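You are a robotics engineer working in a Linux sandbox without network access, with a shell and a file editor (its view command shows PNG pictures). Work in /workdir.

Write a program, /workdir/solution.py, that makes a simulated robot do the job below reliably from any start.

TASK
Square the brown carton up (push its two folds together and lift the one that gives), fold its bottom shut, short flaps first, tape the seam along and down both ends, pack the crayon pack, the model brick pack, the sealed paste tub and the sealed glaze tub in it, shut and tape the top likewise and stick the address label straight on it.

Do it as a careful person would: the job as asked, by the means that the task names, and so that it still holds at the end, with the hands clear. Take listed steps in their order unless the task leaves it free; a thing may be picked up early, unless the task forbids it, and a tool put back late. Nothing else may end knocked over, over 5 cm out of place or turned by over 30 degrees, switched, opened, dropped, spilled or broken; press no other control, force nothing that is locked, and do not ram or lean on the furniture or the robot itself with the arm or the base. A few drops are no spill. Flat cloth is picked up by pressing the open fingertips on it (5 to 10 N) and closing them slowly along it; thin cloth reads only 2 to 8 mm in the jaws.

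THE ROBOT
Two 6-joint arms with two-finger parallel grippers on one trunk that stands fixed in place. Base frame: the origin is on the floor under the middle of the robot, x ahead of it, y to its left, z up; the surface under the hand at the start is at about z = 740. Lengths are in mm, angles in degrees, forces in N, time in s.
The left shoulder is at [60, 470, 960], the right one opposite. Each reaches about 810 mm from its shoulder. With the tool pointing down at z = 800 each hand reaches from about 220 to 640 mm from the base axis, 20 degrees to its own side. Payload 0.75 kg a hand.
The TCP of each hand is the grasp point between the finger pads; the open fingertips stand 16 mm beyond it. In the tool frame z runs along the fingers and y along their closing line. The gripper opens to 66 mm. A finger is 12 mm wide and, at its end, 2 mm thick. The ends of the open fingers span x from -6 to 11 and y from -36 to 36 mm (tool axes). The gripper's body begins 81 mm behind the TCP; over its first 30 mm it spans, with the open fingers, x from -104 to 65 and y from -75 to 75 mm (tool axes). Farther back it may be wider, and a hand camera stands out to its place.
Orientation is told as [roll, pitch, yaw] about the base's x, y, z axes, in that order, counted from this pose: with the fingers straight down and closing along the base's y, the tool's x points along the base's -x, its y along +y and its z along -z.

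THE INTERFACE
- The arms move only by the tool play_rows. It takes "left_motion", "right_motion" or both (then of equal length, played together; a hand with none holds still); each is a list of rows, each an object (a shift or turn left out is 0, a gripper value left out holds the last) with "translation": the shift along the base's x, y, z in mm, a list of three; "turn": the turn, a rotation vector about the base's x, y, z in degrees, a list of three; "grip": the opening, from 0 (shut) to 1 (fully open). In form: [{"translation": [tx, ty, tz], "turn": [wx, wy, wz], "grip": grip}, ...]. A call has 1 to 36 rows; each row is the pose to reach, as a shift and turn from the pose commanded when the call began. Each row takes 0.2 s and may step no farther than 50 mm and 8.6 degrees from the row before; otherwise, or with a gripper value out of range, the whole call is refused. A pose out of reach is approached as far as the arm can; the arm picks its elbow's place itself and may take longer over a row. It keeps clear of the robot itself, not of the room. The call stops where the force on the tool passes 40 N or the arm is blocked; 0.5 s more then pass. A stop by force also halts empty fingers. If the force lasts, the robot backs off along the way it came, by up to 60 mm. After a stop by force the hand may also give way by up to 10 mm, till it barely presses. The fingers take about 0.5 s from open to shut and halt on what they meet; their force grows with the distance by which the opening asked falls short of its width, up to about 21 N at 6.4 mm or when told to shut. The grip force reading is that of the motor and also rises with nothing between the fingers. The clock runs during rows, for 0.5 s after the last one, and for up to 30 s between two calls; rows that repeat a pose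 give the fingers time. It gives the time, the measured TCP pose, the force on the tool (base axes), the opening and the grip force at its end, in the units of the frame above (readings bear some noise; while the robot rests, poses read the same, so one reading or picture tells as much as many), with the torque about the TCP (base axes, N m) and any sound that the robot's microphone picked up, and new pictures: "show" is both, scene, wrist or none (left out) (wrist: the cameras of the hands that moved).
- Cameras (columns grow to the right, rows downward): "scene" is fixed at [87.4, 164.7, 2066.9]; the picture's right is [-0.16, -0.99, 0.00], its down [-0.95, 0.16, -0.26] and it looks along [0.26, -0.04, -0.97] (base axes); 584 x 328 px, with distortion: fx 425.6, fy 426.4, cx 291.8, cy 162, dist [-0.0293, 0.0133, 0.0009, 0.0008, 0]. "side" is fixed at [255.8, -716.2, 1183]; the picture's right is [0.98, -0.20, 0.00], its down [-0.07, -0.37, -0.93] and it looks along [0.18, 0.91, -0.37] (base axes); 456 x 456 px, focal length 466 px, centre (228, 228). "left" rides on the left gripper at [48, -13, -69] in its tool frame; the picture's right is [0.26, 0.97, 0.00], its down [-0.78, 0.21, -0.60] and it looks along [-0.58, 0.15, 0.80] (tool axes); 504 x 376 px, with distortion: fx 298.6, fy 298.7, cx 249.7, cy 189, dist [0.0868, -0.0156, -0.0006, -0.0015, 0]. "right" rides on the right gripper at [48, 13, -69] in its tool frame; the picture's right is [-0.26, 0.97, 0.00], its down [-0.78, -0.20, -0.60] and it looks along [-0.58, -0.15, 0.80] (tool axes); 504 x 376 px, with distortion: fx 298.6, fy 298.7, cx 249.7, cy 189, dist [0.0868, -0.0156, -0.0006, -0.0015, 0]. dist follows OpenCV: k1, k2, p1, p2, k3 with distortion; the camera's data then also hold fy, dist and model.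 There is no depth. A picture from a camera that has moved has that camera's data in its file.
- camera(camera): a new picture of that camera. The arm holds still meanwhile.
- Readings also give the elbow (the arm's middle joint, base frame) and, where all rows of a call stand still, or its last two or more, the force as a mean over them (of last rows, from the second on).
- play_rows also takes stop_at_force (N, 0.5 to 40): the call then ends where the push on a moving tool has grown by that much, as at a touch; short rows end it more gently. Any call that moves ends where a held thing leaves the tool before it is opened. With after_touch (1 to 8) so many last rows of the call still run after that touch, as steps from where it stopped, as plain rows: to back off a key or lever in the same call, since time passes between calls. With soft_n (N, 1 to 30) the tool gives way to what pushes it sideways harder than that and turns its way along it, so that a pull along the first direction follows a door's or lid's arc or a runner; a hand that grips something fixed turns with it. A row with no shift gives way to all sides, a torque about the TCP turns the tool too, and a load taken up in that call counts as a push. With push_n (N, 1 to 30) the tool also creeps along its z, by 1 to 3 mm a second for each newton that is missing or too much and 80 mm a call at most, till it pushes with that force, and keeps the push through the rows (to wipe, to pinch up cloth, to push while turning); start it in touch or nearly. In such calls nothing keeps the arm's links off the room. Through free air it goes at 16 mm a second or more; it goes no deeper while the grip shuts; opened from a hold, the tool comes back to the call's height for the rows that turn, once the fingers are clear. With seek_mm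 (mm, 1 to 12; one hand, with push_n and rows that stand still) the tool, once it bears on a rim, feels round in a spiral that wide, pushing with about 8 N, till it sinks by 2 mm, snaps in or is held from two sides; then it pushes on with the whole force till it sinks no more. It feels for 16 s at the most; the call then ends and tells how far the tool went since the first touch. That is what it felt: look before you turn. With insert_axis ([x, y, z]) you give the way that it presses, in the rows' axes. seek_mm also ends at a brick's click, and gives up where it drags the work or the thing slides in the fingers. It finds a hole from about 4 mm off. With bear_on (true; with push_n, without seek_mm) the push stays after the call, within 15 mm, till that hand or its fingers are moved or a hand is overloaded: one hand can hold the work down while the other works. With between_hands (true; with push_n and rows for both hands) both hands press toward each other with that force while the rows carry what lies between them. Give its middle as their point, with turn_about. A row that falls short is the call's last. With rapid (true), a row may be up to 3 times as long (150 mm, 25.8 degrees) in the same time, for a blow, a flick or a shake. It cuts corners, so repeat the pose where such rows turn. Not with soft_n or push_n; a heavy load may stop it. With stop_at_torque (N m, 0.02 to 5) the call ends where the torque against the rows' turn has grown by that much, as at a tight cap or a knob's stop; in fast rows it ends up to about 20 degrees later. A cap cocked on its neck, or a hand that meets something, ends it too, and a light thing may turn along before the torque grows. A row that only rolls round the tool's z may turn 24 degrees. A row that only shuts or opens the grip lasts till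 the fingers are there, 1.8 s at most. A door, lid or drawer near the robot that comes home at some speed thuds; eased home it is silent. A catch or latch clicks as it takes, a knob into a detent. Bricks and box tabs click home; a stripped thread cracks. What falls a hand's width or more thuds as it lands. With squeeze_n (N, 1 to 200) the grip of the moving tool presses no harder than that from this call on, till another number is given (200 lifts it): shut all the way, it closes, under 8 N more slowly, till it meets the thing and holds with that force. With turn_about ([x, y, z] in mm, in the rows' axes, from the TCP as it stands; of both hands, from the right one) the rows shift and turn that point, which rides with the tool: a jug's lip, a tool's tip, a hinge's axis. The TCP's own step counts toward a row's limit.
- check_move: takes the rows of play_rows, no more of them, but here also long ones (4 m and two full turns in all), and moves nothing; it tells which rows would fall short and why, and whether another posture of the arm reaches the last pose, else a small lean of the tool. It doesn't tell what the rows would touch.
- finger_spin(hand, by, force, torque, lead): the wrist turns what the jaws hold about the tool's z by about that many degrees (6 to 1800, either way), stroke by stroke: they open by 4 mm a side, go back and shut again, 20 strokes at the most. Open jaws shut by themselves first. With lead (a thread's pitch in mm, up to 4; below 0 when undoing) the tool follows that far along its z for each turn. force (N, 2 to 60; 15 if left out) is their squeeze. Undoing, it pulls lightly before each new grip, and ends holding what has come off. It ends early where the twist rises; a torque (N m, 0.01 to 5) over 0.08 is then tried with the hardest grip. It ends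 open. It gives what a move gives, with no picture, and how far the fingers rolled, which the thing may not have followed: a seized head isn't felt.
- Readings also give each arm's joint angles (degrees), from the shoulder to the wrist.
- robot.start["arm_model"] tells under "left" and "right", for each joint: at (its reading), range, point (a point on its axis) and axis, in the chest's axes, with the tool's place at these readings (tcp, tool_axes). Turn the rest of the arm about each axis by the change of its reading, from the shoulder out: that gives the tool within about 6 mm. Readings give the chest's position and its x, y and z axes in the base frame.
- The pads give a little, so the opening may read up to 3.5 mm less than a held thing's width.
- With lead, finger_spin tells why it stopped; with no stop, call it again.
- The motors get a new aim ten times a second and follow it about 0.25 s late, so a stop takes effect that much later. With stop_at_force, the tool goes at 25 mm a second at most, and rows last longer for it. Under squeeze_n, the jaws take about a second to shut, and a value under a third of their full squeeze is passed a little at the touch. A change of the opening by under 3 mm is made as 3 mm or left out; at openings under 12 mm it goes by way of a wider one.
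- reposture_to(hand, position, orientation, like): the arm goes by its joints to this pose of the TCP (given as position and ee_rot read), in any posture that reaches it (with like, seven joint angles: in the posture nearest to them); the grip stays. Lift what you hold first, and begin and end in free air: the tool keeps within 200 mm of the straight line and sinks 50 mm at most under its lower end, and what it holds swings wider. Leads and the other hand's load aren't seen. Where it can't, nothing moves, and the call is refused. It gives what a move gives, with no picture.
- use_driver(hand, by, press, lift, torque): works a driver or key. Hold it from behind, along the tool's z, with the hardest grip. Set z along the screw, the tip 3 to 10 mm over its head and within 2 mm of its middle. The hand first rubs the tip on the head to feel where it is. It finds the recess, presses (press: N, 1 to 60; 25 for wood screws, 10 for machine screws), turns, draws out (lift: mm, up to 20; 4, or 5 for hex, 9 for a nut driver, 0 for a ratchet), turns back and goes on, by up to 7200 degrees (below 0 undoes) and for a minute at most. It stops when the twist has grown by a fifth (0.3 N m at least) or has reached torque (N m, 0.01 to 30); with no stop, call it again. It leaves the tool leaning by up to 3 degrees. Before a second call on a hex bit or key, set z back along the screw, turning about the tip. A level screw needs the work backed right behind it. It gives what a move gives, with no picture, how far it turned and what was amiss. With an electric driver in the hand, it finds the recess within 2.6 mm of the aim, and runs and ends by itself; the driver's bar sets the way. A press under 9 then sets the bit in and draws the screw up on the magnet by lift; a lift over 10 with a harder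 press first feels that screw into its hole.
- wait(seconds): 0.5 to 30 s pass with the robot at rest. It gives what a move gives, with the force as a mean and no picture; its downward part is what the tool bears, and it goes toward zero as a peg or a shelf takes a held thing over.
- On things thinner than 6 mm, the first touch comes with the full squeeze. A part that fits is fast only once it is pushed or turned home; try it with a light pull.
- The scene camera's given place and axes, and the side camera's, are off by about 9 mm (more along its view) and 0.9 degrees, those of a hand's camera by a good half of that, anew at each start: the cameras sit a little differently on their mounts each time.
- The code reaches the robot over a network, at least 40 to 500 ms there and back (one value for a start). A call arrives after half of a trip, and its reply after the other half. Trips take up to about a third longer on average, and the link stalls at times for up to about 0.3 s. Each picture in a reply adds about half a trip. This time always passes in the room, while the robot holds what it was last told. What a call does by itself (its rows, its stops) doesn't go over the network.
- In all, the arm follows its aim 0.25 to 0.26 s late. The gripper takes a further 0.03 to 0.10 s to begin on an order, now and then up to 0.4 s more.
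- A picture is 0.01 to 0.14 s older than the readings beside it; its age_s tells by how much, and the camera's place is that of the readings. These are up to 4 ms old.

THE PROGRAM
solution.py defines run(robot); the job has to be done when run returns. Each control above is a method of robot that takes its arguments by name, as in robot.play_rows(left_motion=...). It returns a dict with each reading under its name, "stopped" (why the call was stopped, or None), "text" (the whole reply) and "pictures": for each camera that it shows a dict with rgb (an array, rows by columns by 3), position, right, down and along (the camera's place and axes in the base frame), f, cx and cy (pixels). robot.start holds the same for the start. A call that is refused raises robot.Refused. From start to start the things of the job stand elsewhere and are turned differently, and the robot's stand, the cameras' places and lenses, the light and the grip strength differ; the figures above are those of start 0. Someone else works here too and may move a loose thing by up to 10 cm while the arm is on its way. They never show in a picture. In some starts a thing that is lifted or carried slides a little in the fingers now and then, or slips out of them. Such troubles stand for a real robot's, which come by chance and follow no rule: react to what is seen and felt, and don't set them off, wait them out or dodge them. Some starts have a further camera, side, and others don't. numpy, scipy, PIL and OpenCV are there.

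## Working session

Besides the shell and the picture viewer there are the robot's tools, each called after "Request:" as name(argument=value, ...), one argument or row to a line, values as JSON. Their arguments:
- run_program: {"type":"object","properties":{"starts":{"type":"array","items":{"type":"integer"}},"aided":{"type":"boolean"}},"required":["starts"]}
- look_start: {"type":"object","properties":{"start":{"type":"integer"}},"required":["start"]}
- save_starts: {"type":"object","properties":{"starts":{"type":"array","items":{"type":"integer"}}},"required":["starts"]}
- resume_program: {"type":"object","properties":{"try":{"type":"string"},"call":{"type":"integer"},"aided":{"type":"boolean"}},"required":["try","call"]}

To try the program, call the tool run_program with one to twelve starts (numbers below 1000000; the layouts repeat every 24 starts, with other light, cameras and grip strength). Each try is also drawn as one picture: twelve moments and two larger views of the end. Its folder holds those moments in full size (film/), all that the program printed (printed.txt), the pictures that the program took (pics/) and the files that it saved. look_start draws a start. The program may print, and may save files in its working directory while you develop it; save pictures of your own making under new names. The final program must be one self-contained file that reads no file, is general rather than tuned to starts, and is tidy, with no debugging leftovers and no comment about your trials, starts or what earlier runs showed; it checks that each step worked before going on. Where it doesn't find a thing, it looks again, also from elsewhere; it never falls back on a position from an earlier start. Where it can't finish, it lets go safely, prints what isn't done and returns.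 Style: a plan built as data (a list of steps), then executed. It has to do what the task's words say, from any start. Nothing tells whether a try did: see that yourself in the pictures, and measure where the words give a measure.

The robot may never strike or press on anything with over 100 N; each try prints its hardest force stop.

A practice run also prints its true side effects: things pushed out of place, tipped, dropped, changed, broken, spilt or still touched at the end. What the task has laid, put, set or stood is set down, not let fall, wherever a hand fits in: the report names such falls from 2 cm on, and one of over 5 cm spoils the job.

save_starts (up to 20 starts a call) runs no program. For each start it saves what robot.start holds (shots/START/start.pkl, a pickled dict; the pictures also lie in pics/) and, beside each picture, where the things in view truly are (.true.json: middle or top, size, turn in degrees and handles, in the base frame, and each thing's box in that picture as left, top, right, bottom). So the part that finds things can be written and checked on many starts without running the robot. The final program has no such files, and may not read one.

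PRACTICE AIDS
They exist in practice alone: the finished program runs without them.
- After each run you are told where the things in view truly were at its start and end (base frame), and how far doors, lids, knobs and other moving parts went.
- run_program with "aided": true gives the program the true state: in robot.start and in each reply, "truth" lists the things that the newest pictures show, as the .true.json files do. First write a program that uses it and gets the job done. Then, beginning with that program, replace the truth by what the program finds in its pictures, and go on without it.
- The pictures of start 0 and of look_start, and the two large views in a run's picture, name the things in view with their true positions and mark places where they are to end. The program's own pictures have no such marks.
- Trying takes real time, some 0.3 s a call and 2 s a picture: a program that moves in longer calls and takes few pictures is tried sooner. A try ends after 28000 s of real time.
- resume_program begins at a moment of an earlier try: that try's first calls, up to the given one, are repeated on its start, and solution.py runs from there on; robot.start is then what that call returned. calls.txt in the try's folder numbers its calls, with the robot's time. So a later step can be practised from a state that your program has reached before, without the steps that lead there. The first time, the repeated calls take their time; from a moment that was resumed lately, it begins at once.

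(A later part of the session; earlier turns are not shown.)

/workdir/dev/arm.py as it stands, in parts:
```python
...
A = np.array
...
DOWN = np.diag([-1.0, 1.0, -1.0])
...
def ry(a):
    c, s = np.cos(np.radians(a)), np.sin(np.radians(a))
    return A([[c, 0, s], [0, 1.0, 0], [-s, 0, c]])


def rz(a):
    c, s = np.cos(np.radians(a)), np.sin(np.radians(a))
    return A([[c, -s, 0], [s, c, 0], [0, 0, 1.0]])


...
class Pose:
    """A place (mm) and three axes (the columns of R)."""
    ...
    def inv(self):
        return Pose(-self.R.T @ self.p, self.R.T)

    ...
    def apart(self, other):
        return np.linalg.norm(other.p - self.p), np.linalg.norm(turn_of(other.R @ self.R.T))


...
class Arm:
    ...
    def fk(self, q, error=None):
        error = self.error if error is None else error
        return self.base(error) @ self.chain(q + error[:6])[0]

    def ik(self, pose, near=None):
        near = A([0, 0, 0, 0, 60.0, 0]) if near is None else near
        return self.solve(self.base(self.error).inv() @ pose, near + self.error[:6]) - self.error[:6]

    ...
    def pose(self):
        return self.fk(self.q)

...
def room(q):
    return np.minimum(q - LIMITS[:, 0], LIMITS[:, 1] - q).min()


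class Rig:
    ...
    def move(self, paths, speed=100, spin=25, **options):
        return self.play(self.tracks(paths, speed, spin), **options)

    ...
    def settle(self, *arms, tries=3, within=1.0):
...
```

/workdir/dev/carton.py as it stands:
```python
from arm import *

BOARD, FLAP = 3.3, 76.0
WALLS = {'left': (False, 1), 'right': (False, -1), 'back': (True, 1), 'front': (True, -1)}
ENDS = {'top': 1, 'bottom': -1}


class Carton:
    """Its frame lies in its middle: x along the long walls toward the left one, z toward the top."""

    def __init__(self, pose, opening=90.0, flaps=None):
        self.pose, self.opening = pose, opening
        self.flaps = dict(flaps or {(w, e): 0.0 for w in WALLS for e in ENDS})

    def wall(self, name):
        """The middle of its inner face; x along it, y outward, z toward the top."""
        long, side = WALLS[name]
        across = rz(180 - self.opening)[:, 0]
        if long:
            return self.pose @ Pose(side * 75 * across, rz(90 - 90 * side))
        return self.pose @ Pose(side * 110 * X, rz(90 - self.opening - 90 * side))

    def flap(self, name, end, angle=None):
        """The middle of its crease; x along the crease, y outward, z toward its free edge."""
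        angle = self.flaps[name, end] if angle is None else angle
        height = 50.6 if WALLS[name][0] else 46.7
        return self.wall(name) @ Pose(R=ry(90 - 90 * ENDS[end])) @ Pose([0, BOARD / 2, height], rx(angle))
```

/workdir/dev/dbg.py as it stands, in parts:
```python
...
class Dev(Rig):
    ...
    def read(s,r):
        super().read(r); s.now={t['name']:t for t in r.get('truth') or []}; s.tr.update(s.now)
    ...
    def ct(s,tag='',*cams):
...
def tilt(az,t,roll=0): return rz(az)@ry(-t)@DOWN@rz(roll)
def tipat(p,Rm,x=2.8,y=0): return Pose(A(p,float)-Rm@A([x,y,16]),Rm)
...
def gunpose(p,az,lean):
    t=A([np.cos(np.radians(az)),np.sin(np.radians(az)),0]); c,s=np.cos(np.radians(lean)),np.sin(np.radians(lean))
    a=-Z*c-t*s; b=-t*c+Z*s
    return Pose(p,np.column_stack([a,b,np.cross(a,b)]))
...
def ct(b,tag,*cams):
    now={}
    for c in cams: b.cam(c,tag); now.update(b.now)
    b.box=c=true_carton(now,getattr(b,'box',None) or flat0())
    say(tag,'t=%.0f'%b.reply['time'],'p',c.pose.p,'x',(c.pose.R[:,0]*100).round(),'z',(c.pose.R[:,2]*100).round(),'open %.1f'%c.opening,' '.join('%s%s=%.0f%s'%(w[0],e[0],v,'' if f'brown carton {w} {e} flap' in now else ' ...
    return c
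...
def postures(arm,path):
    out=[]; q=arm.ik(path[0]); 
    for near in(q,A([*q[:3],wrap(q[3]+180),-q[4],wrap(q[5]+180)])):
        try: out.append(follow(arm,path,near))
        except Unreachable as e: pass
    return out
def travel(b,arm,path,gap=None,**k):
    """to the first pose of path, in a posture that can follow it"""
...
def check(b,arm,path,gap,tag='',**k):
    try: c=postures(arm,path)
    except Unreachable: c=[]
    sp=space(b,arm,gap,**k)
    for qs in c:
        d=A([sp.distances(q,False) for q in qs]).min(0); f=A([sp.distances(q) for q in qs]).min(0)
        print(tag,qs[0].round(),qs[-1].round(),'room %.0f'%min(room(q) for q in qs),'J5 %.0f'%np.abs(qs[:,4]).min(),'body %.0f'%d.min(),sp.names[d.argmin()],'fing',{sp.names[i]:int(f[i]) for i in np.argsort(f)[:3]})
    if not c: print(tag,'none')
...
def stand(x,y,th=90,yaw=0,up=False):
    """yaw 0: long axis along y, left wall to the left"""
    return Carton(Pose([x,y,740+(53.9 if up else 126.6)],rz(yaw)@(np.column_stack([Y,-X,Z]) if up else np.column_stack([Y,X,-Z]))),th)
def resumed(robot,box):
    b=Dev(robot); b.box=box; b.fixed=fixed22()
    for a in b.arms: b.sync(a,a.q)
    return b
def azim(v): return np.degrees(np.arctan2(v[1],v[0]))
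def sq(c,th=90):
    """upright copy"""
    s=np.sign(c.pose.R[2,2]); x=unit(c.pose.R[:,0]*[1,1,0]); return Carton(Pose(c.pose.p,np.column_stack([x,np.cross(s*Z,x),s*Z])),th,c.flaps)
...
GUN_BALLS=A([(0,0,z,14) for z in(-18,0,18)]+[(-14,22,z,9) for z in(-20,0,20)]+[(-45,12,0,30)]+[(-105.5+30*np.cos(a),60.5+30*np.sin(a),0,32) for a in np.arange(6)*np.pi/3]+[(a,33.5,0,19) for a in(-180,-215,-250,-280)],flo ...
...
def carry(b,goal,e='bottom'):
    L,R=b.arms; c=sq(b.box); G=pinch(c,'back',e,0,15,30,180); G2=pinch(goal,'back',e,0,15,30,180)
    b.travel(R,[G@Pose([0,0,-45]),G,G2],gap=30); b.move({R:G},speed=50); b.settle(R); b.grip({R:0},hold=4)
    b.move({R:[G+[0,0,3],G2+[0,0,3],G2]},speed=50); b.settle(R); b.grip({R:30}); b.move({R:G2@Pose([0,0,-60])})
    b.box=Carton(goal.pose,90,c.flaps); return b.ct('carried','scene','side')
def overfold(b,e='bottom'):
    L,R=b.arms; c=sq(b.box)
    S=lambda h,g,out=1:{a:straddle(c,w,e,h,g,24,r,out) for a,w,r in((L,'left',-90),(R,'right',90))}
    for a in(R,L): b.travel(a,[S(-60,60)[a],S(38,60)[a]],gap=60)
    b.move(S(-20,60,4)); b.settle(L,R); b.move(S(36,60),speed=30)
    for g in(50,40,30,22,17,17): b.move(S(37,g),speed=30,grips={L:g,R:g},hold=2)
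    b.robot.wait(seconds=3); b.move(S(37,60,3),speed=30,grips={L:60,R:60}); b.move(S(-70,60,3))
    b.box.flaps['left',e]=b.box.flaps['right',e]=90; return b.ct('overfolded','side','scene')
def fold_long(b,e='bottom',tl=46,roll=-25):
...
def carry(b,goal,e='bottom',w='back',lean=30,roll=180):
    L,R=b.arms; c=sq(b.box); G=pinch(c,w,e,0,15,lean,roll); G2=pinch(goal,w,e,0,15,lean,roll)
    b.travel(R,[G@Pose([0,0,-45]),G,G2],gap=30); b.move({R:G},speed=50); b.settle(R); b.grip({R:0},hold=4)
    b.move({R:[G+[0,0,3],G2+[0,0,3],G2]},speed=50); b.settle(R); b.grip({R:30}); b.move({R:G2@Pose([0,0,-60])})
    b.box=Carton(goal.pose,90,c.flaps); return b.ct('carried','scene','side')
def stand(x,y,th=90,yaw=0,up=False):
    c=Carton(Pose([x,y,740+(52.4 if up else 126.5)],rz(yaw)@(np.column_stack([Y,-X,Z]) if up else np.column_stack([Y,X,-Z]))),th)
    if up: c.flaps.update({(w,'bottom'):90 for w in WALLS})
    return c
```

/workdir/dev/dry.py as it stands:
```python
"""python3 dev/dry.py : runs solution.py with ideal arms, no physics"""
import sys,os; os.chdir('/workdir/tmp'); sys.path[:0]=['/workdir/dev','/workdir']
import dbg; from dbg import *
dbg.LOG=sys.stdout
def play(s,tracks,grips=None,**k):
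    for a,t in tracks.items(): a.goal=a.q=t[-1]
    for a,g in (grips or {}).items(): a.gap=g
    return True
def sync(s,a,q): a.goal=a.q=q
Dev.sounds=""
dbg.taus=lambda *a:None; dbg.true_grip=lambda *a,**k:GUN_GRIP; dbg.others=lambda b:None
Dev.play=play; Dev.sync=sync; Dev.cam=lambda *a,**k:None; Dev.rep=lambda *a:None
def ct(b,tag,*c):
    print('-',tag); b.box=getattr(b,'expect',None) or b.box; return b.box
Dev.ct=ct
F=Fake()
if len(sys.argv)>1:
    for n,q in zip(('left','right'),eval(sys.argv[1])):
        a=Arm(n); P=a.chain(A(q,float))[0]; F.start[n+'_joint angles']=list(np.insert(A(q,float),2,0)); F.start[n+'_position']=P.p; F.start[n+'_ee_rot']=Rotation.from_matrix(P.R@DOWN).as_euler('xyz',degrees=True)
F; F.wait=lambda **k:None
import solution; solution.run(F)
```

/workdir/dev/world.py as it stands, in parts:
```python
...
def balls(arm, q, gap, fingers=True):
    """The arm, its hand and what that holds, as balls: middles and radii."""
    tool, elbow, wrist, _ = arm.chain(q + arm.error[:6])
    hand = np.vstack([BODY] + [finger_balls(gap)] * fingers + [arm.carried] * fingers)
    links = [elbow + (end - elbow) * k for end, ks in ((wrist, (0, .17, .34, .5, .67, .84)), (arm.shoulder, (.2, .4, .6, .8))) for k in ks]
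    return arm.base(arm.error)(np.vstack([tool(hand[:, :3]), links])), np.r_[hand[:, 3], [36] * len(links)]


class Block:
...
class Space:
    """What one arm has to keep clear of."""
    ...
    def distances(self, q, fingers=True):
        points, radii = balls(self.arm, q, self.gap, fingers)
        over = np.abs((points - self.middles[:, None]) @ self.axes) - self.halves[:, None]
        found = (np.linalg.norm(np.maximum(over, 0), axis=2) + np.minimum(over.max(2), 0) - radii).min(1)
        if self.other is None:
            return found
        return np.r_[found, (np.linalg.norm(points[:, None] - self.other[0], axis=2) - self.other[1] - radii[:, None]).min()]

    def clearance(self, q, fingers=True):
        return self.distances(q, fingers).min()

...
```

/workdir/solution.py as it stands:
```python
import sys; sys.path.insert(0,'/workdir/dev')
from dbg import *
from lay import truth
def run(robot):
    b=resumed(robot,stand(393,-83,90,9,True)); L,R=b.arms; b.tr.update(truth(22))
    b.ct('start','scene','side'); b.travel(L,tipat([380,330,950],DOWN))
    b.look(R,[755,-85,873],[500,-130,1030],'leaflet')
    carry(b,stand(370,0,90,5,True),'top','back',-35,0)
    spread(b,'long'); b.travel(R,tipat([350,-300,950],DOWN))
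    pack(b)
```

View /workdir/m.png

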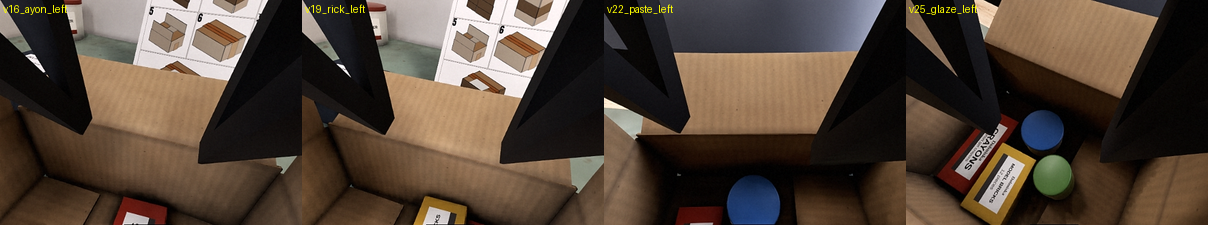

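```bash
cd /workdir; python3 -c "
import cv2
im=cv2.imread('runs/056_start22/v03_leaflet_right.png'); cv2.imwrite('m.png',cv2.resize(im,None,fx=2.4,fy=2.4,interpolation=cv2.INTER_CUBIC))"; tail -5 runs/056_start22/calls.txt | cut -c1-200
```

```text
563 926.0 s play_rows
564 929.2 s play_rows
565 929.3 s camera
566 929.5 s camera
567 929.6 s camera
```

View /workdir/m.png

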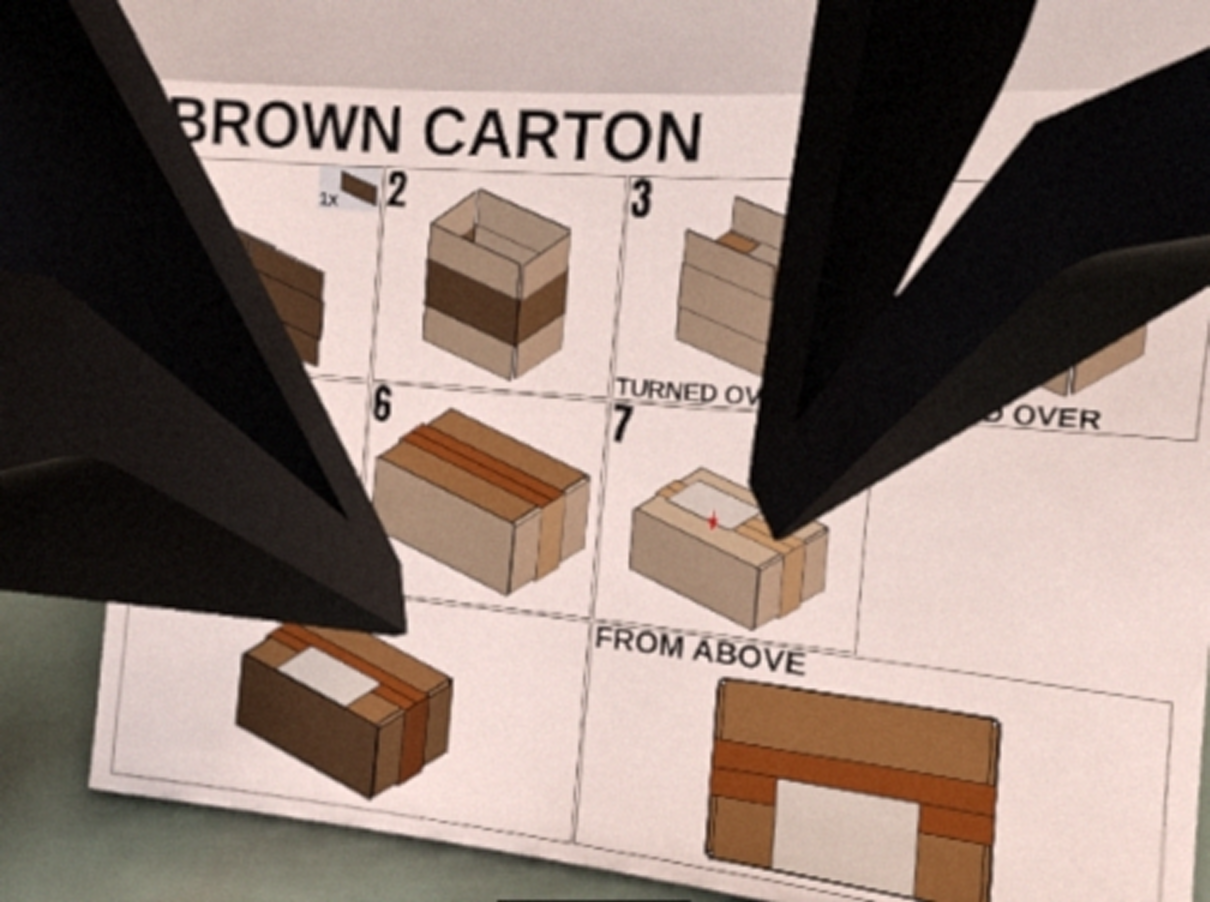

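```bash
cd /workdir; for r in 044 045 050 051; do echo "== $r"; cat runs/${r}_start22/solution.py | tail -n +2; done; grep -l "phase\|120" runs/03[1-6]_start22/solution.py
```

```text
== 044
from dbg import *
def run(robot):
    b=resumed(robot,stand(420,-116,90,20)); L,R=b.arms; e='bottom'; b.box.flaps.update({('left',e):88,('right',e):88,('back',e):90,('front',e):90}); hold_gun(b); c=sq(b.ct('start','scene','side'))
    az=azim(c.pose.R[:,0]); t=c.pose.R[:,0]; mid=c.pose([0,0,-52.3])
    H=lambda z:tipat(mid+t*75+Z*z,tilt(az+180,30,0),7.7)
    b.move({L:H(0)},speed=25,forces={L:-Z*28}); g=true_grip(b); R.point=g.inv().p
    P=lambda s,z,l:gunpose(mid+t*s+Z*z,az,l)@g
    W=-125.3
    b.move({R:P(W-25,-50,-40)}); b.settle(R); g=true_grip(b); taus(b,R)
    def st(tag):
        b.ct(tag,'side'); true_grip(b,cams=('scene',)); b.rep(R); taus(b,R)
    b.move({R:P(W,-50,-40)},speed=15)
    for f in(2,4,6,8):
        b.move({R:P(W,-50,-40)},forces={R:t*f},hold=2); st('f%d'%f)
    b.move({R:P(W,-25,-40)},speed=20); st('up1')
    b.move({R:P(W,0,-35)},speed=20); st('up2')
    for a,l in((30,-30),(60,-15),(90,0)):
        u=np.radians(a); b.move({R:P(-113.3-12*np.cos(u),12*np.sin(u)+2,l)},speed=15,forces={R:t*8*np.cos(u)-Z*8*np.sin(u)**2}); st('e%d'%a)
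    b.move({R:P(-50,12,10)},speed=25); st('top'); b.cam('left','top'); b.cam('scene','top'); others(b)
== 045
from dbg import *
def run(robot):
    b=resumed(robot,stand(422,-117,90,20)); L,R=b.arms; e='bottom'; b.box.flaps.update({('left',e):88,('right',e):88,('back',e):90,('front',e):90}); hold_gun(b); c=sq(b.ct('start','scene','side'))
    az=azim(c.pose.R[:,0]); t=c.pose.R[:,0]; mid=c.pose([0,0,-52.3])
    H=lambda z,s=75,tl=30:tipat(mid+t*s+Z*z,tilt(az+180,tl,0),7.7)
    g=true_grip(b); R.point=g.inv().p
    P=lambda s,z,l:gunpose(mid+t*s+Z*z,az,l)@g
    b.move({L:H(0),R:P(-50,12,10)},speed=25,forces={L:-Z*28,R:-Z*8})
    def st(tag):
        b.ct(tag,'side','scene'); true_grip(b,cams=('scene',)); b.rep(R); taus(b,R)
    b.move({R:P(0,12,5)},speed=25); st('mid'); b.cam('left','mid')
    b.move({L:H(40,85)},speed=40,forces={L:0*Z}); st('free'); b.cam('left','free')
    b.move({L:tipat([330,250,1010],tilt(-60,10,0))})
    b.move({R:P(60,12,20)},speed=25); st('s60')
    b.move({R:P(105,12,30)},speed=25); st('s105')
    for a,l,f in((0,40,4),(45,55,2),(90,60,1)):
        u=np.radians(a); b.move({R:P(113.3+12*np.sin(u),12*np.cos(u),l)},speed=15,forces={R:-t*f*np.sin(u)-Z*f*np.cos(u)}); st('e%d'%a)
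    b.move({R:P(125.3,-25,60)},speed=20,forces={R:-t*2}); st('d25')
    b.move({R:P(125.3,-50,60)},speed=20); st('d50')
== 050
from dbg import *
def run(robot):
    b=resumed(robot,stand(422,-117,90,20)); L,R=b.arms; e='bottom'; b.box.flaps.update({('left',e):88,('right',e):88,('back',e):90,('front',e):90}); hold_gun(b); c=sq(b.ct('start','scene','side'))
    az=azim(c.pose.R[:,0]); t=c.pose.R[:,0]; mid=c.pose([0,0,-52.3]); n=np.cross(t,Z)
    H=lambda z,s=75,tl=30:tipat(mid+t*s+Z*z,tilt(az+180,tl,0),7.7)
    g=true_grip(b); R.point=g.inv().p
    P=lambda s,z,l:gunpose(mid+t*s+Z*z,az,l)@g
    b.move({L:H(0),R:P(-50,12,10)},speed=25,forces={L:-Z*28,R:-Z*8})
    def st(tag,*cams):
        s=b.sounds; b.ct(tag,'scene',*cams); true_grip(b,cams=('scene',)); b.rep(R); say('     ',s)
    b.move({R:P(0,12,5)},speed=25)
    b.move({L:H(40,85)},speed=40,forces={L:0*Z})
    w=mid+t*113.3-Z*35
    b.move({L:tipat([330,250,1010],tilt(-60,10,0))}); b.move({L:tipat([480,420,950],tilt(-30,10,0))})
    b.move({R:[P(60,12,25),P(105,12,40)]},speed=25); st('s105')
    for a,l,f in((0,50,4),(45,60,2),(90,68,1)):
        u=np.radians(a); b.move({R:P(113.3+12*np.sin(u),12*np.cos(u),l)},speed=15,forces={R:-t*f*np.sin(u)-Z*f*np.cos(u)}); st('e%d'%a)
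    b.move({R:P(125.3,-25,68)},speed=20,forces={R:-t*2}); st('d25')
    b.move({R:P(125.3,-75,68)},speed=20); st('d75')
    b.look(L,w,w+t*60+n*170+Z*0,'d75')
    for l in (62,56,50,44,38):
        b.move({R:P(125.3,-75,l)},speed=20,spin=8); s=b.sounds; st('l%d'%l,'left')
        if 'snap' in s: break
    b.move({R:P(160,-70,l)},speed=30,forces={R:0*t}); b.move({R:P(150,70,30)},speed=60); st('up')
    b.fixed['gun']=fixed22()['gun']; b.fixed.pop('gun')
    G0=Pose([562.5,-445.5,769])@g
    b.travel(R,[G0+[0,0,80],G0+[0,0,5]]); st('over','side')
    b.look(L,w,w+t*160+n*40+Z*75,"wall")
== 051
from dbg import *
def run(robot):
    b=resumed(robot,stand(422,-120,90,19)); L,R=b.arms; e='bottom'; b.box.flaps.update({('left',e):88,('right',e):88,('back',e):90,('front',e):90}); hold_gun(b); c=sq(b.ct('start','scene','side'))
    b.move({R:tipat([378,-412,770],DOWN@rz(180))},speed=50); b.move({R:tipat([378,-412,744],DOWN@rz(180))},speed=20); R.load=None; R.carried=np.zeros((0,4)); b.grip({R:50}); b.move({R:R.target+[0,0,110]}); b.fixed=fixed22()
    b.cam('side'); say(b.now.get('red tape gun'))
    flip(b,stand(400,-30,90,5,True),WAY,p1=-45)
WAY=-1
```

```bash
cd /workdir; for r in 029 031 043; do echo "== $r"; cat runs/${r}_start22/solution.py | tail -n +2; done
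```

```text
== 029
from dbg import *
def run(robot):
    b=resumed(robot,stand(424,-58)); L,R=b.arms; c=b.ct('hang','scene')
    b.move({R:R.target+[0,0,867-c.pose.p[2]],L:L.target+[0,30,60]},speed=50); b.grip({R:30}); b.move({R:R.target@Pose([0,0,-70])},speed=50); c=b.ct('free','scene','side')
    az=azim(c.pose.R[:,0])
    def P(w,a,out=6): return tipat(sq(c).flap(w,'bottom',a)([0,out,60]),tilt(az+(180 if w=='left' else 0),22,180))
    for arm,w in((L,'left'),(R,'right')): b.travel(arm,[P(w,0,30),P(w,0),P(w,90)],gap=60)
    for a in(0,10,20,30,50,70,90,70,50,30,10):
        b.move({L:P('left',a),R:P('right',a)},speed=50); b.ct('%d'%a,'scene'); b.rep()
        if a in(50,90): b.cam('side','%d'%a)
        if a==90: b.read(robot.wait(seconds=10))
        assert abs(b.box.opening-90)<20
    b.ct('end','side')
== 031
from dbg import *
def run(robot):
    b=resumed(robot,stand(424,-58)); L,R=b.arms; c=b.ct('start','scene','side')
    b.move({L:L.target+[-20,150,30],R:R.target+[0,-20,40]})
    G=pinch(sq(c),'back','bottom',0,15,30,0); end=stand(440,-60,90,-90); G2=end.pose@sq(c).pose.inv()@G
    b.travel(R,[G@Pose([0,0,-60]),G,G2],gap=25); b.move({R:G},speed=50); b.grip({R:0}); b.move({R:[G+[0,0,8],G2+[0,0,8],G2]},speed=60); b.grip({R:25}); b.move({R:G2@Pose([0,0,-60])},speed=50)
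    c=b.ct('turned','scene','side'); az=azim(c.pose.R[:,1]); W={L:'front',R:'back'}
    def P(arm,a,r=58,t=45,out=2): return tipat(sq(c).flap(W[arm],'bottom',a)([0,out,r]),tilt(az+(180 if arm is R else 0),t,180),7)
    def go(a,f=1,**k): b.move({m:P(m,a,**k) for m in b.arms},speed=40,forces={m:-sq(c).flap(W[m],'bottom',a).R[:,1]*6*f for m in b.arms})
    for m in b.arms: b.travel(m,[P(m,0,out=25),P(m,0),P(m,90)],gap=60)
    go(0,0)
    for a in(10,20,35,50,70,90,95):
        go(a); b.ct('%d'%a,'scene'); b.rep()
        if a in(35,95): b.cam('side','%d'%a)
    go(70,0); go(30,0); b.ct('end','side','scene')
== 043
from dbg import *
def run(robot):
    b=resumed(robot,stand(420,-65,90,0)); L,R=b.arms; e='bottom'; b.box.flaps.update({('left',e):72,('right',e):72}); b.ct('start','scene','side')
    carry(b,stand(420,-120,90,25)); overfold(b); c=sq(fold_long(b))
    az=azim(c.pose.R[:,0]); t=c.pose.R[:,0]; mid=c.pose([0,0,-52.3])
    H=lambda z:tipat(mid+t*75+Z*z,tilt(az+180,30,0),7.7)
    G=Pose([562.5,-445.5,769])@GUN_GRIP
    b.travel(R,[G+[0,0,90],G],gap=60); b.move({R:G+[0,0,20]}); b.settle(R); b.move({R:G},speed=40); b.grip({R:0},hold=4)
    hold_gun(b); b.move({R:G+[0,0,70]},speed=100)
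    P=lambda s,z,l:gunpose(mid+t*s+Z*z,az,l)@GUN_GRIP
    b.travel(R,[P(-170,-20,-20),P(-125,-45,-40),P(0,12,10),P(125,-45,70)]); true_grip(b,'gun'); b.cam('right','gun')
    b.travel(L,[H(70),H(-5)],gap=66); b.move({L:H(38)}); b.settle(L)
    b.move({L:H(0)},speed=25,forces={L:-Z*26}); b.ct('held','scene','side'); b.rep()
```

```bash
mkdir -p /workdir/tmp && cd /workdir/tmp && cat > ../dev/an_tape.py <<'EOF'
import sys,itertools; sys.path.insert(0,'/workdir/dev')
from dbg import *
L,R=Arm('left'),Arm('right')
B=lambda c,s,yaw=0:Block(Pose(c,rz(yaw)),s)
FIX=dict(table=B([600,0,640],[1600,2000,200]),bench=B([-120,0,735],[600,2000,200]),items=B([370,230,764],[300,200,48]),feeder=B([560,245,778],[200,160,78]))
def grip(pitch,roll,a=378): return Pose([562.5,-445.5,769]).inv()@tipat([a,-412,744],ry(pitch)@DOWN@rz(roll))
def rpath(mid,az,g):
    t=rz(az)[:,0]; P=lambda s,z,l:gunpose(mid+t*s+Z*z,az,l)@g
    return [P(-150,-55,-30),P(-125,-55,-30),P(-125,0,-30),P(-113,12,0),P(-50,12,10),P(0,12,5),P(60,12,30),P(108,12,54),P(125,0,58),P(125,-35,58),P(125,-65,58),P(125,-65,38),P(145,-55,38)]
def dist(a,b): return (np.linalg.norm(a[0][:,None]-b[0],axis=2)-a[1][:,None]-b[1]).min()
def score(x,y,az,top,g,verbose=False):
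    mid=A([x,y,top]); R.carried=np.column_stack([g.inv()(GUN_BALLS[:,:3]),GUN_BALLS[:,3]]); out=None
    t=rz(az)[:,0]; n=np.cross(t,Z)
    body=dict(box=Block(Pose([x,y,(top+740)/2],rz(az)),[226.6,156.6,top-740]))
    path=rpath(mid,az,g)
    try: cands=postures(R,path)
    except Unreachable: return None
    for qs in cands:
        keys=[qs[0]]
        for p in path[1:]: keys.append(min(qs,key=lambda q:sum(R.fk(q).apart(p))))
        sp=Space(R,FIX,None,22); d=A([sp.distances(q) for q in keys]).min(0); rm=min(room(q) for q in qs)
        if rm<3 or d.min()<3: continue
        rb=[balls(R,q,22) for q in keys]; best=[]
        spl=Space(L,{**FIX,**body},None,0)
        for s,m,tl,a,ro in itertools.product((0,30,60,90),(35,60),(20,35,50,60),(-90,-70,-50,-30),(0,180)):
            try: q=L.ik(tipat(mid+t*s+n*m,tilt(a,tl,ro)))
            except Unreachable: continue
            if room(q)<5: continue
            lb=balls(L,q,0); c=min(min(dist(lb,k) for k in rb[7:12]),spl.clearance(q,False)+10)
            best.append((c,s,m,tl,a,ro,q[2]))
        h2=max(best) if best else (-99,)
        best=[]
        for s,tl,ro in itertools.product((75,90),(10,20,30,40,50),(0,180)):
            try: q=L.ik(tipat(mid+t*s,tilt(az+180,tl,ro)))
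            except Unreachable: continue
            if room(q)<5: continue
            lb=balls(L,q,66); best.append((min(dist(lb,k) for k in rb[:5]),s,tl,ro,q[2]))
        h1=max(best) if best else (-99,)
        r=(min(rm*2,d.min(),h2[0],h1[0]),rm,qs[:,2].min(),np.abs(qs[:,4]).min(),d.min(),sp.names[d.argmin()],A(h1).round(),A(h2).round())
        if out is None or r[0]>out[0]: out=r
    return out
if __name__=='__main__':
  for pitch,roll in eval(sys.argv[1]):
    g=grip(pitch,roll)
    for az in(110,120,130,140,150,165,180):
        res=[]
        for x in(390,420,450,480):
            for y in(-150,-110,-70,-30):
                a=score(x,y,az,844.7,g); b=a and score(x,y,az,918.7,g)
                if b: res.append((min(a[0],b[0]),x,y,a,b))
        for r in sorted(res,key=lambda r:-r[0])[:2]:
            print(pitch,roll,az,r[1:3],'%.0f'%r[0],*['| room %.0f J3 %.0f J5 %.0f %.0f %s %s %s'%k[1:] for k in r[3:]],flush=True)
EOF
(python3 ../dev/an_tape.py "[(-9,180)]" > a.txt &  python3 ../dev/an_tape.py "[(9,180),(0,0)]" > b.txt; wait); cat a.txt b.txt; grep grip ../runs/050_start22/log.txt | head -3
```

```text
-9 180 110 (390, -110) -9 | room 6 J3 47 J5 34 21 bench [125.  90.  50. 180. 104.] [ -9.  30.  60.  60. -90.   0.  76.] | room 13 J3 42 J5 19 90 bench [125.  90.  50. 180. 102.] [ -9.  30.  60.  60. -90.   0.  75.]
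-9 180 110 (390, -150) -9 | room 15 J3 67 J5 31 21 bench [125.  90.  50. 180.  95.] [ -9.  30.  60.  60. -90.   0.  66.] | room 23 J3 63 J5 15 90 bench [125.  90.  50. 180.  93.] [ -9.  30.  60.  60. -90.   0.  64.]
-9 180 120 (390, -110) 10 | room 18 J3 72 J5 29 14 bench [116.  90.  50.   0. 105.] [ 10.   0.  60.  35. -90.   0.  47.] | room 26 J3 68 J5 13 88 bench [116.  90.  50.   0. 102.] [ 10.   0.  60.  35. -90.   0.  37.]
-9 180 120 (390, -70) 10 | room 9 J3 55 J5 29 14 bench [125.  90.  50. 180. 114.] [ 10.   0.  60.  35. -90.   0.  62.] | room 17 J3 50 J5 15 86 items [125.  90.  50. 180. 112.] [ 10.   0.  60.  35. -90.   0.  55.]
-9 180 130 (480, -150) 26 | room 30 J3 92 J5 26 26 table [125.  90.  50. 180.  82.] [ 29.  30.  60.  60. -90. 180.  45.] | room 40 J3 90 J5 12 93 bench [125.  90.  50. 180.  79.] [ 29.  30.  60.  60. -90. 180.  42.]
-9 180 130 (480, -110) 26 | room 25 J3 88 J5 24 26 table [125.  90.  50. 180.  92.] [ 29.  30.  60.  60. -90. 180.  58.] | room 34 J3 85 J5 11 93 bench [125.  90.  50. 180.  90.] [ 29.  30.  60.  60. -90. 180.  57.]
-9 180 140 (480, -110) 14 | room 22 J3 72 J5 26 14 bench [125.  90.  50. 180.  89.] [ 47.  30.  60.  60. -90.   0.  63.] | room 29 J3 70 J5 13 88 bench [125.  90.  50. 180.  86.] [ 49.  30.  60.  60. -90. 180.  62.]
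-9 180 140 (480, -150) 14 | room 22 J3 73 J5 29 14 bench [125.  90.  50. 180.  78.] [ 49.  30.  60.  60. -90. 180.  51.] | room 29 J3 70 J5 15 88 bench [125.  90.  50. 180.  75.] [ 49.  30.  60.  60. -90. 180.  49.]
-9 180 150 (390, -110) 14 | room 27 J3 83 J5 30 14 bench [125.  90.  50. 180.  91.] [ 62.  30.  60.  60. -90.   0.  90.] | room 35 J3 81 J5 15 61 bench [125.  90.  50. 180.  88.] [ 62.  30.  60.  60. -90.   0.  89.]
-9 180 150 (390, -70) 14 | room 27 J3 82 J5 28 14 bench [125.  90.  50. 180. 102.] [ 61.  30.  60.  60. -90.   0.  98.] | room 34 J3 79 J5 14 61 bench [125.  90.  50. 180.  99.] [ 62.  30.  60.  60. -90.   0.  96.]
-9 180 165 (390, -70) 7 | room 9 J3 45 J5 34 7 bench [125.  90.  50. 180.  86.] [ 78.   0.  60.  50. -90.   0.  89.] | room 14 J3 42 J5 20 49 bench [125.  90.  50. 180.  83.] [ 79.   0.  60.  50. -90. 180.  87.]
-9 180 165 (390, -30) 7 | room 5 J3 37 J5 31 7 bench [125.  90.  50. 180.  98.] [ 70.   0.  60.  50. -90.   0.  97.] | room 9 J3 32 J5 17 49 bench [125.  90.  50. 180.  95.] [ 79.   0.  60.  50. -90. 180.  95.]
9 180 110 (390, -110) -9 | room 13 J3 70 J5 63 12 bench [125.  90.  50. 180. 104.] [ -9.  30.  60.  60. -90.   0.  76.] | room 22 J3 70 J5 49 75 bench [125.  90.  50. 180. 102.] [ -9.  30.  60.  60. -90.   0.  75.]
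9 180 110 (390, -150) -9 | room 16 J3 84 J5 65 12 bench [125.  90.  50. 180.  95.] [ -9.  30.  60.  60. -90.   0.  66.] | room 28 J3 84 J5 47 75 bench [125.  90.  50. 180.  93.] [ -9.  30.  60.  60. -90.   0.  64.]
9 180 120 (450, -110) 9 | room 19 J3 84 J5 56 12 bench [125.  90.  50. 180.  97.] [  9.  30.  60.  60. -90. 180.  64.] | room 28 J3 84 J5 43 85 bench [125.  90.  50. 180.  95.] [  9.  30.  60.  60. -90. 180.  62.]
9 180 120 (480, -110) 9 | room 18 J3 81 J5 53 15 bench [125.  90.  50. 180.  92.] [  9.  30.  60.  60. -90. 180.  53.] | room 27 J3 81 J5 41 88 bench [125.  90.  50. 180.  89.] [  9.  30.  60.  60. -90. 180.  51.]
9 180 130 (480, -30) 13 | room 14 J3 73 J5 46 13 bench [112.  90.  50.   0. 109.] [ 28.  30.  60.  60. -90.   0.  75.] | room 23 J3 73 J5 36 70 items [112.  90.  50.   0. 106.] [ 29.  30.  60.  60. -90. 180.  75.]
9 180 130 (480, -110) 13 | room 25 J3 97 J5 53 13 bench [125.  90.  50. 180.  92.] [ 29.  30.  60.  60. -90. 180.  58.] | room 35 J3 97 J5 41 84 bench [125.  90.  50. 180.  90.] [ 29.  30.  60.  60. -90. 180.  57.]
9 180 140 (480, -30) 12 | room 17 J3 75 J5 48 12 bench [125.  90.  50. 180. 108.] [ 46.   0.  60.  60. -90.   0.  69.] | room 25 J3 76 J5 36 74 bench [125.  90.  50. 180. 105.] [ 49.  30.  60.  60. -90. 180.  79.]
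9 180 140 (480, -110) 12 | room 19 J3 80 J5 55 12 bench [125.  90.  50. 180.  89.] [ 47.  30.  60.  60. -90.   0.  63.] | room 28 J3 81 J5 41 74 bench [125.  90.  50. 180.  86.] [ 49.  30.  60.  60. -90. 180.  62.]
  grip [-9.5  1.7  2.4] res 1.5 roller [ 438.6 -166.4  930.1]
  grip [-8.8  1.4  1.2] res 1.2 roller [384.8 -20.6 928.3]
  grip [-8.6  1.4  1.3] res 1.5 roller [380.7 -13.5 928.1]
```

```bash
cd /workdir/tmp && python3 - <<'EOF'
import re
s=open('../dev/an_tape.py').read()
s=s.replace("itertools.product((0,30,60,90),(35,60),(20,35,50,60),(-90,-70,-50,-30),(0,180))","itertools.product((-30,0,30,60),(58,),(35,50,60,68),(-125,-115,-105,-95,-80),(0,180))")
s=s.replace("for az in(110,120,130,140,150,165,180)","for az in(105,112,120,127)").replace("for x in(390,420,450,480)","for x in(380,410,440,470)").replace("for y in(-150,-110,-70,-30)","for y in(-150,-120,-90,-60)")
s=s.replace("r=(min(rm*2,d.min(),h2[0],h1[0])","r=(min(rm*2,d.min()+10,h2[0],h1[0],qs[:,2].min()-45)")
s=s.replace("A(h1).round(),A(h2).round())","int(h1[0]),[int(v) for v in h2])")
open('../dev/an_tape.py','w').write(s)
EOF
(python3 ../dev/an_tape.py "[(-9,180),(0,180)]" > a.txt &  python3 ../dev/an_tape.py "[(9,180),(18,180)]" > b.txt; wait); cat a.txt b.txt
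```

```text
-9 180 105 (380, -150) 6 | room 10 J3 56 J5 35 26 table 124 [22, 60, 58, 68, -115, 180, 46] | room 17 J3 51 J5 18 94 bench 124 [25, 60, 58, 68, -115, 180, 46]
-9 180 105 (410, -150) 4 | room 9 J3 54 J5 34 26 table 124 [9, 60, 58, 68, -105, 180, 52] | room 16 J3 49 J5 18 100 table 124 [7, 60, 58, 68, -105, 180, 52]
-9 180 112 (380, -150) 23 | room 17 J3 71 J5 31 14 bench 124 [37, 60, 58, 68, -115, 180, 52] | room 25 J3 68 J5 14 88 bench 124 [44, 30, 58, 68, -115, 180, 34]
-9 180 112 (410, -150) 21 | room 17 J3 70 J5 30 26 table 124 [24, 60, 58, 68, -105, 180, 57] | room 25 J3 66 J5 14 93 bench 124 [37, 60, 58, 68, -115, 180, 37]
-9 180 120 (440, -150) 36 | room 23 J3 84 J5 28 26 table 124 [37, 60, 58, 68, -105, 180, 51] | room 32 J3 81 J5 13 92 bench 116 [37, 60, 58, 68, -105, 180, 51]
-9 180 120 (440, -120) 26 | room 18 J3 74 J5 27 26 table 124 [39, 60, 58, 50, -115, 180, 36] | room 27 J3 71 J5 13 92 bench 124 [41, 30, 58, 68, -105, 180, 45]
-9 180 127 (470, -120) 36 | room 24 J3 86 J5 25 26 table 124 [39, 60, 58, 68, -105, 0, 52] | room 33 J3 83 J5 11 93 bench 124 [50, 30, 58, 68, -105, 0, 30]
-9 180 127 (470, -150) 35 | room 28 J3 95 J5 26 26 table 124 [34, 60, 58, 68, -95, 180, 59] | room 38 J3 92 J5 12 93 bench 124 [39, 60, 58, 68, -105, 180, 41]
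0 180 105 (380, -150) 21 | room 13 J3 68 J5 51 26 table 124 [22, 60, 58, 68, -115, 180, 46] | room 22 J3 66 J5 35 86 bench 124 [25, 60, 58, 68, -115, 180, 46]
0 180 105 (410, -150) 7 | room 13 J3 66 J5 49 26 table 124 [9, 60, 58, 68, -105, 180, 52] | room 21 J3 64 J5 34 100 table 124 [7, 60, 58, 68, -105, 180, 52]
0 180 112 (410, -150) 24 | room 19 J3 79 J5 47 26 table 124 [24, 60, 58, 68, -105, 180, 57] | room 28 J3 77 J5 30 86 bench 124 [37, 60, 58, 68, -115, 180, 37]
0 180 112 (410, -120) 21 | room 14 J3 68 J5 47 26 table 124 [36, 60, 58, 68, -115, 0, 49] | room 22 J3 66 J5 31 86 bench 124 [37, 60, 58, 68, -115, 180, 49]
0 180 120 (440, -150) 35 | room 24 J3 91 J5 44 25 bench 124 [37, 60, 58, 68, -105, 180, 51] | room 34 J3 89 J5 29 85 bench 113 [37, 60, 58, 68, -105, 180, 51]
0 180 120 (440, -120) 35 | room 20 J3 82 J5 43 25 bench 124 [39, 60, 58, 50, -115, 180, 36] | room 29 J3 80 J5 28 85 bench 124 [41, 30, 58, 68, -105, 180, 45]
0 180 127 (470, -90) 36 | room 21 J3 83 J5 39 26 table 124 [49, 30, 58, 60, -105, 0, 42] | room 30 J3 82 J5 26 87 bench 113 [51, 30, 58, 60, -105, 180, 40]
0 180 127 (470, -120) 36 | room 25 J3 92 J5 41 26 table 124 [39, 60, 58, 68, -105, 0, 52] | room 34 J3 91 J5 27 87 bench 124 [50, 30, 58, 68, -105, 0, 30]
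9 180 105 (380, -150) 22 | room 11 J3 76 J5 68 12 bench 124 [22, 60, 58, 68, -115, 180, 46] | room 25 J3 76 J5 50 80 bench 124 [25, 60, 58, 68, -115, 180, 46]
9 180 105 (380, -120) 13 | room 10 J3 65 J5 66 12 bench 124 [13, 60, 58, 68, -115, 180, 56] | room 19 J3 65 J5 53 80 bench 124 [15, 60, 58, 68, -115, 180, 56]
9 180 112 (410, -150) 22 | room 20 J3 86 J5 63 12 bench 124 [24, 60, 58, 68, -105, 180, 57] | room 29 J3 86 J5 46 80 bench 124 [37, 60, 58, 68, -115, 180, 37]
9 180 112 (410, -120) 22 | room 15 J3 76 J5 62 12 bench 124 [36, 60, 58, 68, -115, 0, 49] | room 25 J3 76 J5 47 80 bench 124 [37, 60, 58, 68, -115, 180, 49]
9 180 120 (470, -120) 23 | room 19 J3 85 J5 55 13 bench 124 [37, 60, 58, 68, -105, 0, 46] | room 29 J3 85 J5 42 87 bench 124 [37, 60, 58, 68, -105, 180, 46]
9 180 120 (470, -90) 23 | room 15 J3 76 J5 52 13 bench 124 [37, 60, 58, 68, -105, 0, 55] | room 24 J3 76 J5 42 87 bench 124 [41, 30, 58, 68, -105, 180, 39]
9 180 127 (470, -150) 22 | room 27 J3 104 J5 57 12 bench 124 [34, 60, 58, 68, -95, 180, 59] | room 38 J3 104 J5 43 83 bench 124 [39, 60, 58, 68, -105, 180, 41]
9 180 127 (470, -120) 22 | room 24 J3 96 J5 55 12 bench 124 [39, 60, 58, 68, -105, 0, 52] | room 34 J3 96 J5 42 83 bench 124 [50, 30, 58, 68, -105, 0, 30]
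18 180 105 (440, -120) -5 | room 10 J3 67 J5 58 6 bench 124 [-4, 60, 58, 68, -105, 180, 48] | room 19 J3 69 J5 54 73 bench 124 [-5, 60, 58, 68, -105, 180, 48]
18 180 105 (440, -150) -11 | room 9 J3 78 J5 61 6 bench 124 [-11, 60, 58, 68, -95, 180, 56] | room 23 J3 80 J5 56 73 bench 124 [1, 60, 58, 68, -105, 180, 36]
18 180 112 (470, -90) 14 | room 9 J3 66 J5 53 15 bench 124 [14, 60, 58, 68, -105, 180, 49] | room 18 J3 67 J5 47 77 bench 124 [13, 60, 58, 68, -105, 180, 49]
18 180 112 (470, -150) 3 | room 17 J3 85 J5 59 15 bench 124 [3, 60, 58, 68, -95, 180, 48] | room 27 J3 87 J5 52 77 bench 124 [3, 60, 58, 68, -95, 180, 48]
18 180 120 (470, -60) 15 | room 10 J3 69 J5 50 5 bench 124 [35, 60, 58, 60, -115, 0, 44] | room 20 J3 71 J5 44 72 bench 124 [41, 60, 58, 68, -115, 180, 44]
18 180 120 (470, -120) 15 | room 19 J3 89 J5 58 5 bench 124 [37, 60, 58, 68, -105, 0, 46] | room 29 J3 90 J5 49 72 bench 124 [37, 60, 58, 68, -105, 180, 46]
```

```bash
cd /workdir
cat >> dev/dbg.py <<'EOF'
def raise_long(b,e='top',peak=25,gap=44):
    L,R=b.arms; c=sq(b.box); az=azim(c.pose.R[:,0]); t=c.pose.R[:,0]
    far,near=('back','front') if c.pose.R[0,1]>0 else ('front','back'); W={R:far,L:near}
    def F(ang,out=0,up=0):
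        o={}
        for a,z,s in((R,az,-1),(L,az+180,1)):
            Rm=tilt(z,30,0); n=c.wall(W[a]).R[:,1]; o[a]=tipat(c.flap(W[a],e,ang)([0,1.65,76])+n*out+t*s*20+Z*up+Rm[:,2]*(12 if ang<0 else 12),Rm,2.8,np.sign(Rm[:,1]@n)*gap/2)
        return o
    a0=min(c.flaps[w,e] for w in W.values()); angs=list(np.linspace(a0,peak,8))
    for a in(R,L): b.check(a,[F(k)[a] for k in angs],gap,'raise',skip=[(W[a],e)],other=False)
    for a in(R,L): b.travel(a,[F(a0,9,45)[a]]+[F(k)[a] for k in angs],gap=gap)
    b.move(F(a0,9)); b.settle(L,R); b.move(F(a0),speed=20)
    for k in angs[1:]:
        b.move(F(k),speed=40,forces={a:-c.wall(W[a]).R[:,1]*6 for a in W}); b.ct('ra%d'%k,'scene','side')
    b.move(F(peak-35),speed=40,forces={L:0*Z,R:0*Z}); b.move({a:a.target+[0,0,50] for a in W})
    for w in W.values(): b.box.flaps[w,e]=0
    return b.ct('raised','scene','side')
def fold_short(b,e='bottom',peak=115):
    L,R=b.arms; c=sq(b.box); az=azim(c.pose.R[:,0]); W={L:'left',R:'right'}
    P=lambda a,out=4,r=60:{m:tipat(c.flap(w,e,a)([0,out,r]),tilt(az+(180 if m is L else 0),22,180)) for m,w in W.items()}
    for m in(R,L): b.travel(m,[P(0,30)[m],P(0)[m],P(90)[m]],gap=60)
    b.move(P(0,14)); b.settle(L,R)
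    for a in list(range(15,peak,20))+[peak]: b.move(P(a,4,60 if a<80 else 52),speed=50,forces={m:-c.flap(w,e,a).R[:,1]*5 for m,w in W.items()})
    b.ct('short','scene','side'); b.move(P(70),speed=50,forces={L:0*Z,R:0*Z}); b.move({m:m.target+[0,0,90] for m in W})
    for w in W.values(): b.box.flaps[w,e]=68
    return b.ct('short2','scene','side')
EOF
cat > solution.py <<'EOF'
import sys; sys.path.insert(0,'/workdir/dev')
from dbg import *
def run(robot):
    b=resumed(robot,stand(365,-2,90,6,True)); L,R=b.arms; b.box.flaps.update({('back','top'):-66,('front','top'):-66}); b.fixed['board']=Block(Pose([350,250,744]),[170,200,8])
    b.ct('start','scene','side'); b.travel(L,tipat([330,250,980],DOWN))
    raise_long(b); b.travel(L,tipat([330,250,980],DOWN))
    carry(b,stand(420,-138,90,26,True),'top','back',-35,0)
    fold_short(b,'top'); overfold(b,'top'); fold_long(b,'top')
EOF
python3 dev/dry.py "[[59,40,58,-12,85,-100],[29,-2,110,4,71,32]]"
```

```text
- start
  travel l 2 [ 39.   1. 101.  -3.  82.  38.] [ 39.   1. 101.  -3.  82.  38.] clear 124 ('left', 'top')
   off [0. 0. 0. 0. 0. 0.]
raise [ 38.  51.  49.  31.  65. -62.] [ 45.  30.  79.  32.  54. -61.] room 19 J5 54 body 25 ('right', 'top') fing {('right', 'top'): 25, 'front': 28, 'right': 74}
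raise [  38.   51.   49. -149.  -66.  118.] [  45.   30.   79. -148.  -55.  119.] room 19 J5 55 body 25 ('right', 'top') fing {('right', 'top'): 25, 'front': 28, 'right': 74}
raise [ 65.  21. 104.  18.  32. -36.] [ 53.  24.  89.  20.  47. -46.] room 46 J5 32 body 25 ('left', 'top') fing {('left', 'top'): 25, 'back': 28, 'bench': 43}
raise [  65.   21.  104. -162.  -25.  144.] [  53.   24.   89. -160.  -40.  134.] room 12 J5 25 body 25 ('left', 'top') fing {('left', 'top'): 25, 'back': 28, 'bench': 43}
  travel r 1 [ 38.  52.  37.  30.  74. -58.] [ 45.  30.  79.  32.  54. -61.] clear 32 ('front', 'top')
   off [0. 0. 0. 0. 0. 0.]
  travel l 2 [ 66.  16. 101.  13.  39. -30.] [ 53.  24.  89.  20.  47. -46.] clear 32 ('back', 'top')
   off [0. 0. 0. 0. 0. 0.]
- ra-53
- ra-40
- ra-27
- ra-14
- ra-1
- ra12
- ra25
- raised
  travel l 1 [ 39.   1. 101.  -3.  82.  38.] [ 39.   1. 101.  -3.  82.  38.] clear 133 ('left', 'top')
   off [0. 0. 0. 0. 0. 0.]
  travel r 2 [ 52.  13. 103.  39.  42. -63.] [  28.   16.  108.   44.   61. -105.] clear 15 ('back', 'top')
   off [0. 0. 0. 0. 0. 0.]
- carried
  travel r 2 [14. 27. 82. 26. 75. 76.] [25. 30. 89. 29. 63. 81.] clear 24 ('right', 'top')
   off [0. 0. 0. 0. 0. 0.]
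  travel l 1 [ 57.  30.  77.   1.  55. 170.] [ 58.  56.  41.  -0.  65. 172.] clear 24 ('left', 'top')
   off [0. 0. 0. 0. 0. 0.]
- shortTraceback (most recent call last):
  File "/workdir/dev/dry.py", line 21, in <module>
    import solution; solution.run(F)
                     ~~~~~~~~~~~~^^^
  File "/workdir/solution.py", line 8, in run
    fold_short(b,'top'); overfold(b,'top'); fold_long(b,'top')
    ~~~~~~~~~~^^^^^^^^^
  File "/workdir/dev/dbg.py", line 372, in fold_short
    b.ct('short','scene','side'); b.move(P(70),speed=50,forces={L:0*Z,R:0*Z}); b.move({m:m.target+[0,0,90] for m in W})
                                                                               ~~~~~~^^^^^^^^^^^^^^^^^^^^^^^^^^^^^^^^^^
  File "/workdir/dev/arm.py", line 261, in move
    return self.play(self.tracks(paths, speed, spin), **options)
                     ~~~~~~~~~~~^^^^^^^^^^^^^^^^^^^^
  File "/workdir/dev/arm.py", line 254, in tracks
    q = arm.ik(p[i].toward(p[i + 1], k / n), tracks[arm][-1])
  File "/workdir/dev/arm.py", line 137, in ik
    return self.solve(self.base(self.error).inv() @ pose, near + self.error[:6]) - self.error[:6]
           ~~~~~~~~~~^^^^^^^^^^^^^^^^^^^^^^^^^^^^^^^^^^^^^^^^^^^^^^^^^^^^^^^^^^^
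  File "/workdir/dev/arm.py", line 115, in solve
    raise Unreachable(self.name)
arm.Unreachable: left
```

```bash
cd /workdir && sed -i 's|b.move({m:m.target+\[0,0,90\] for m in W})|b.move({m:[P(k,8)[m] for k in(45,20)] for m in W})|' dev/dbg.py && python3 dev/dry.py "[[59,40,58,-12,85,-100],[29,-2,110,4,71,32]]" | grep -v "off \[" | tail -12
```

```text
- carried
  travel r 2 [14. 27. 82. 26. 75. 76.] [25. 30. 89. 29. 63. 81.] clear 24 ('right', 'top')
  travel l 1 [ 57.  30.  77.   1.  55. 170.] [ 58.  56.  41.  -0.  65. 172.] clear 24 ('left', 'top')
- short
- short2
  travel r 1 [20. 26. 82. 29. 75. -9.] [ 20.  34.  89.  31.  61. -16.] clear 55 ('right', 'top')
  travel l 1 [57. 41. 56.  0. 63. 81.] [57. 47. 64.  1. 49. 80.] clear 55 ('left', 'top')
- overfolded
  travel r 2 [  25.   50.   50.   50.   83. -119.] [  26.   35.   85.   46.   65. -105.] clear 6 ('front', 'top')
  travel l 2 [68. 52. 45. -7. 41. 30.] [60. 59. 40.  2. 47. -9.] clear 6 ('back', 'top')
- shut
- long
```

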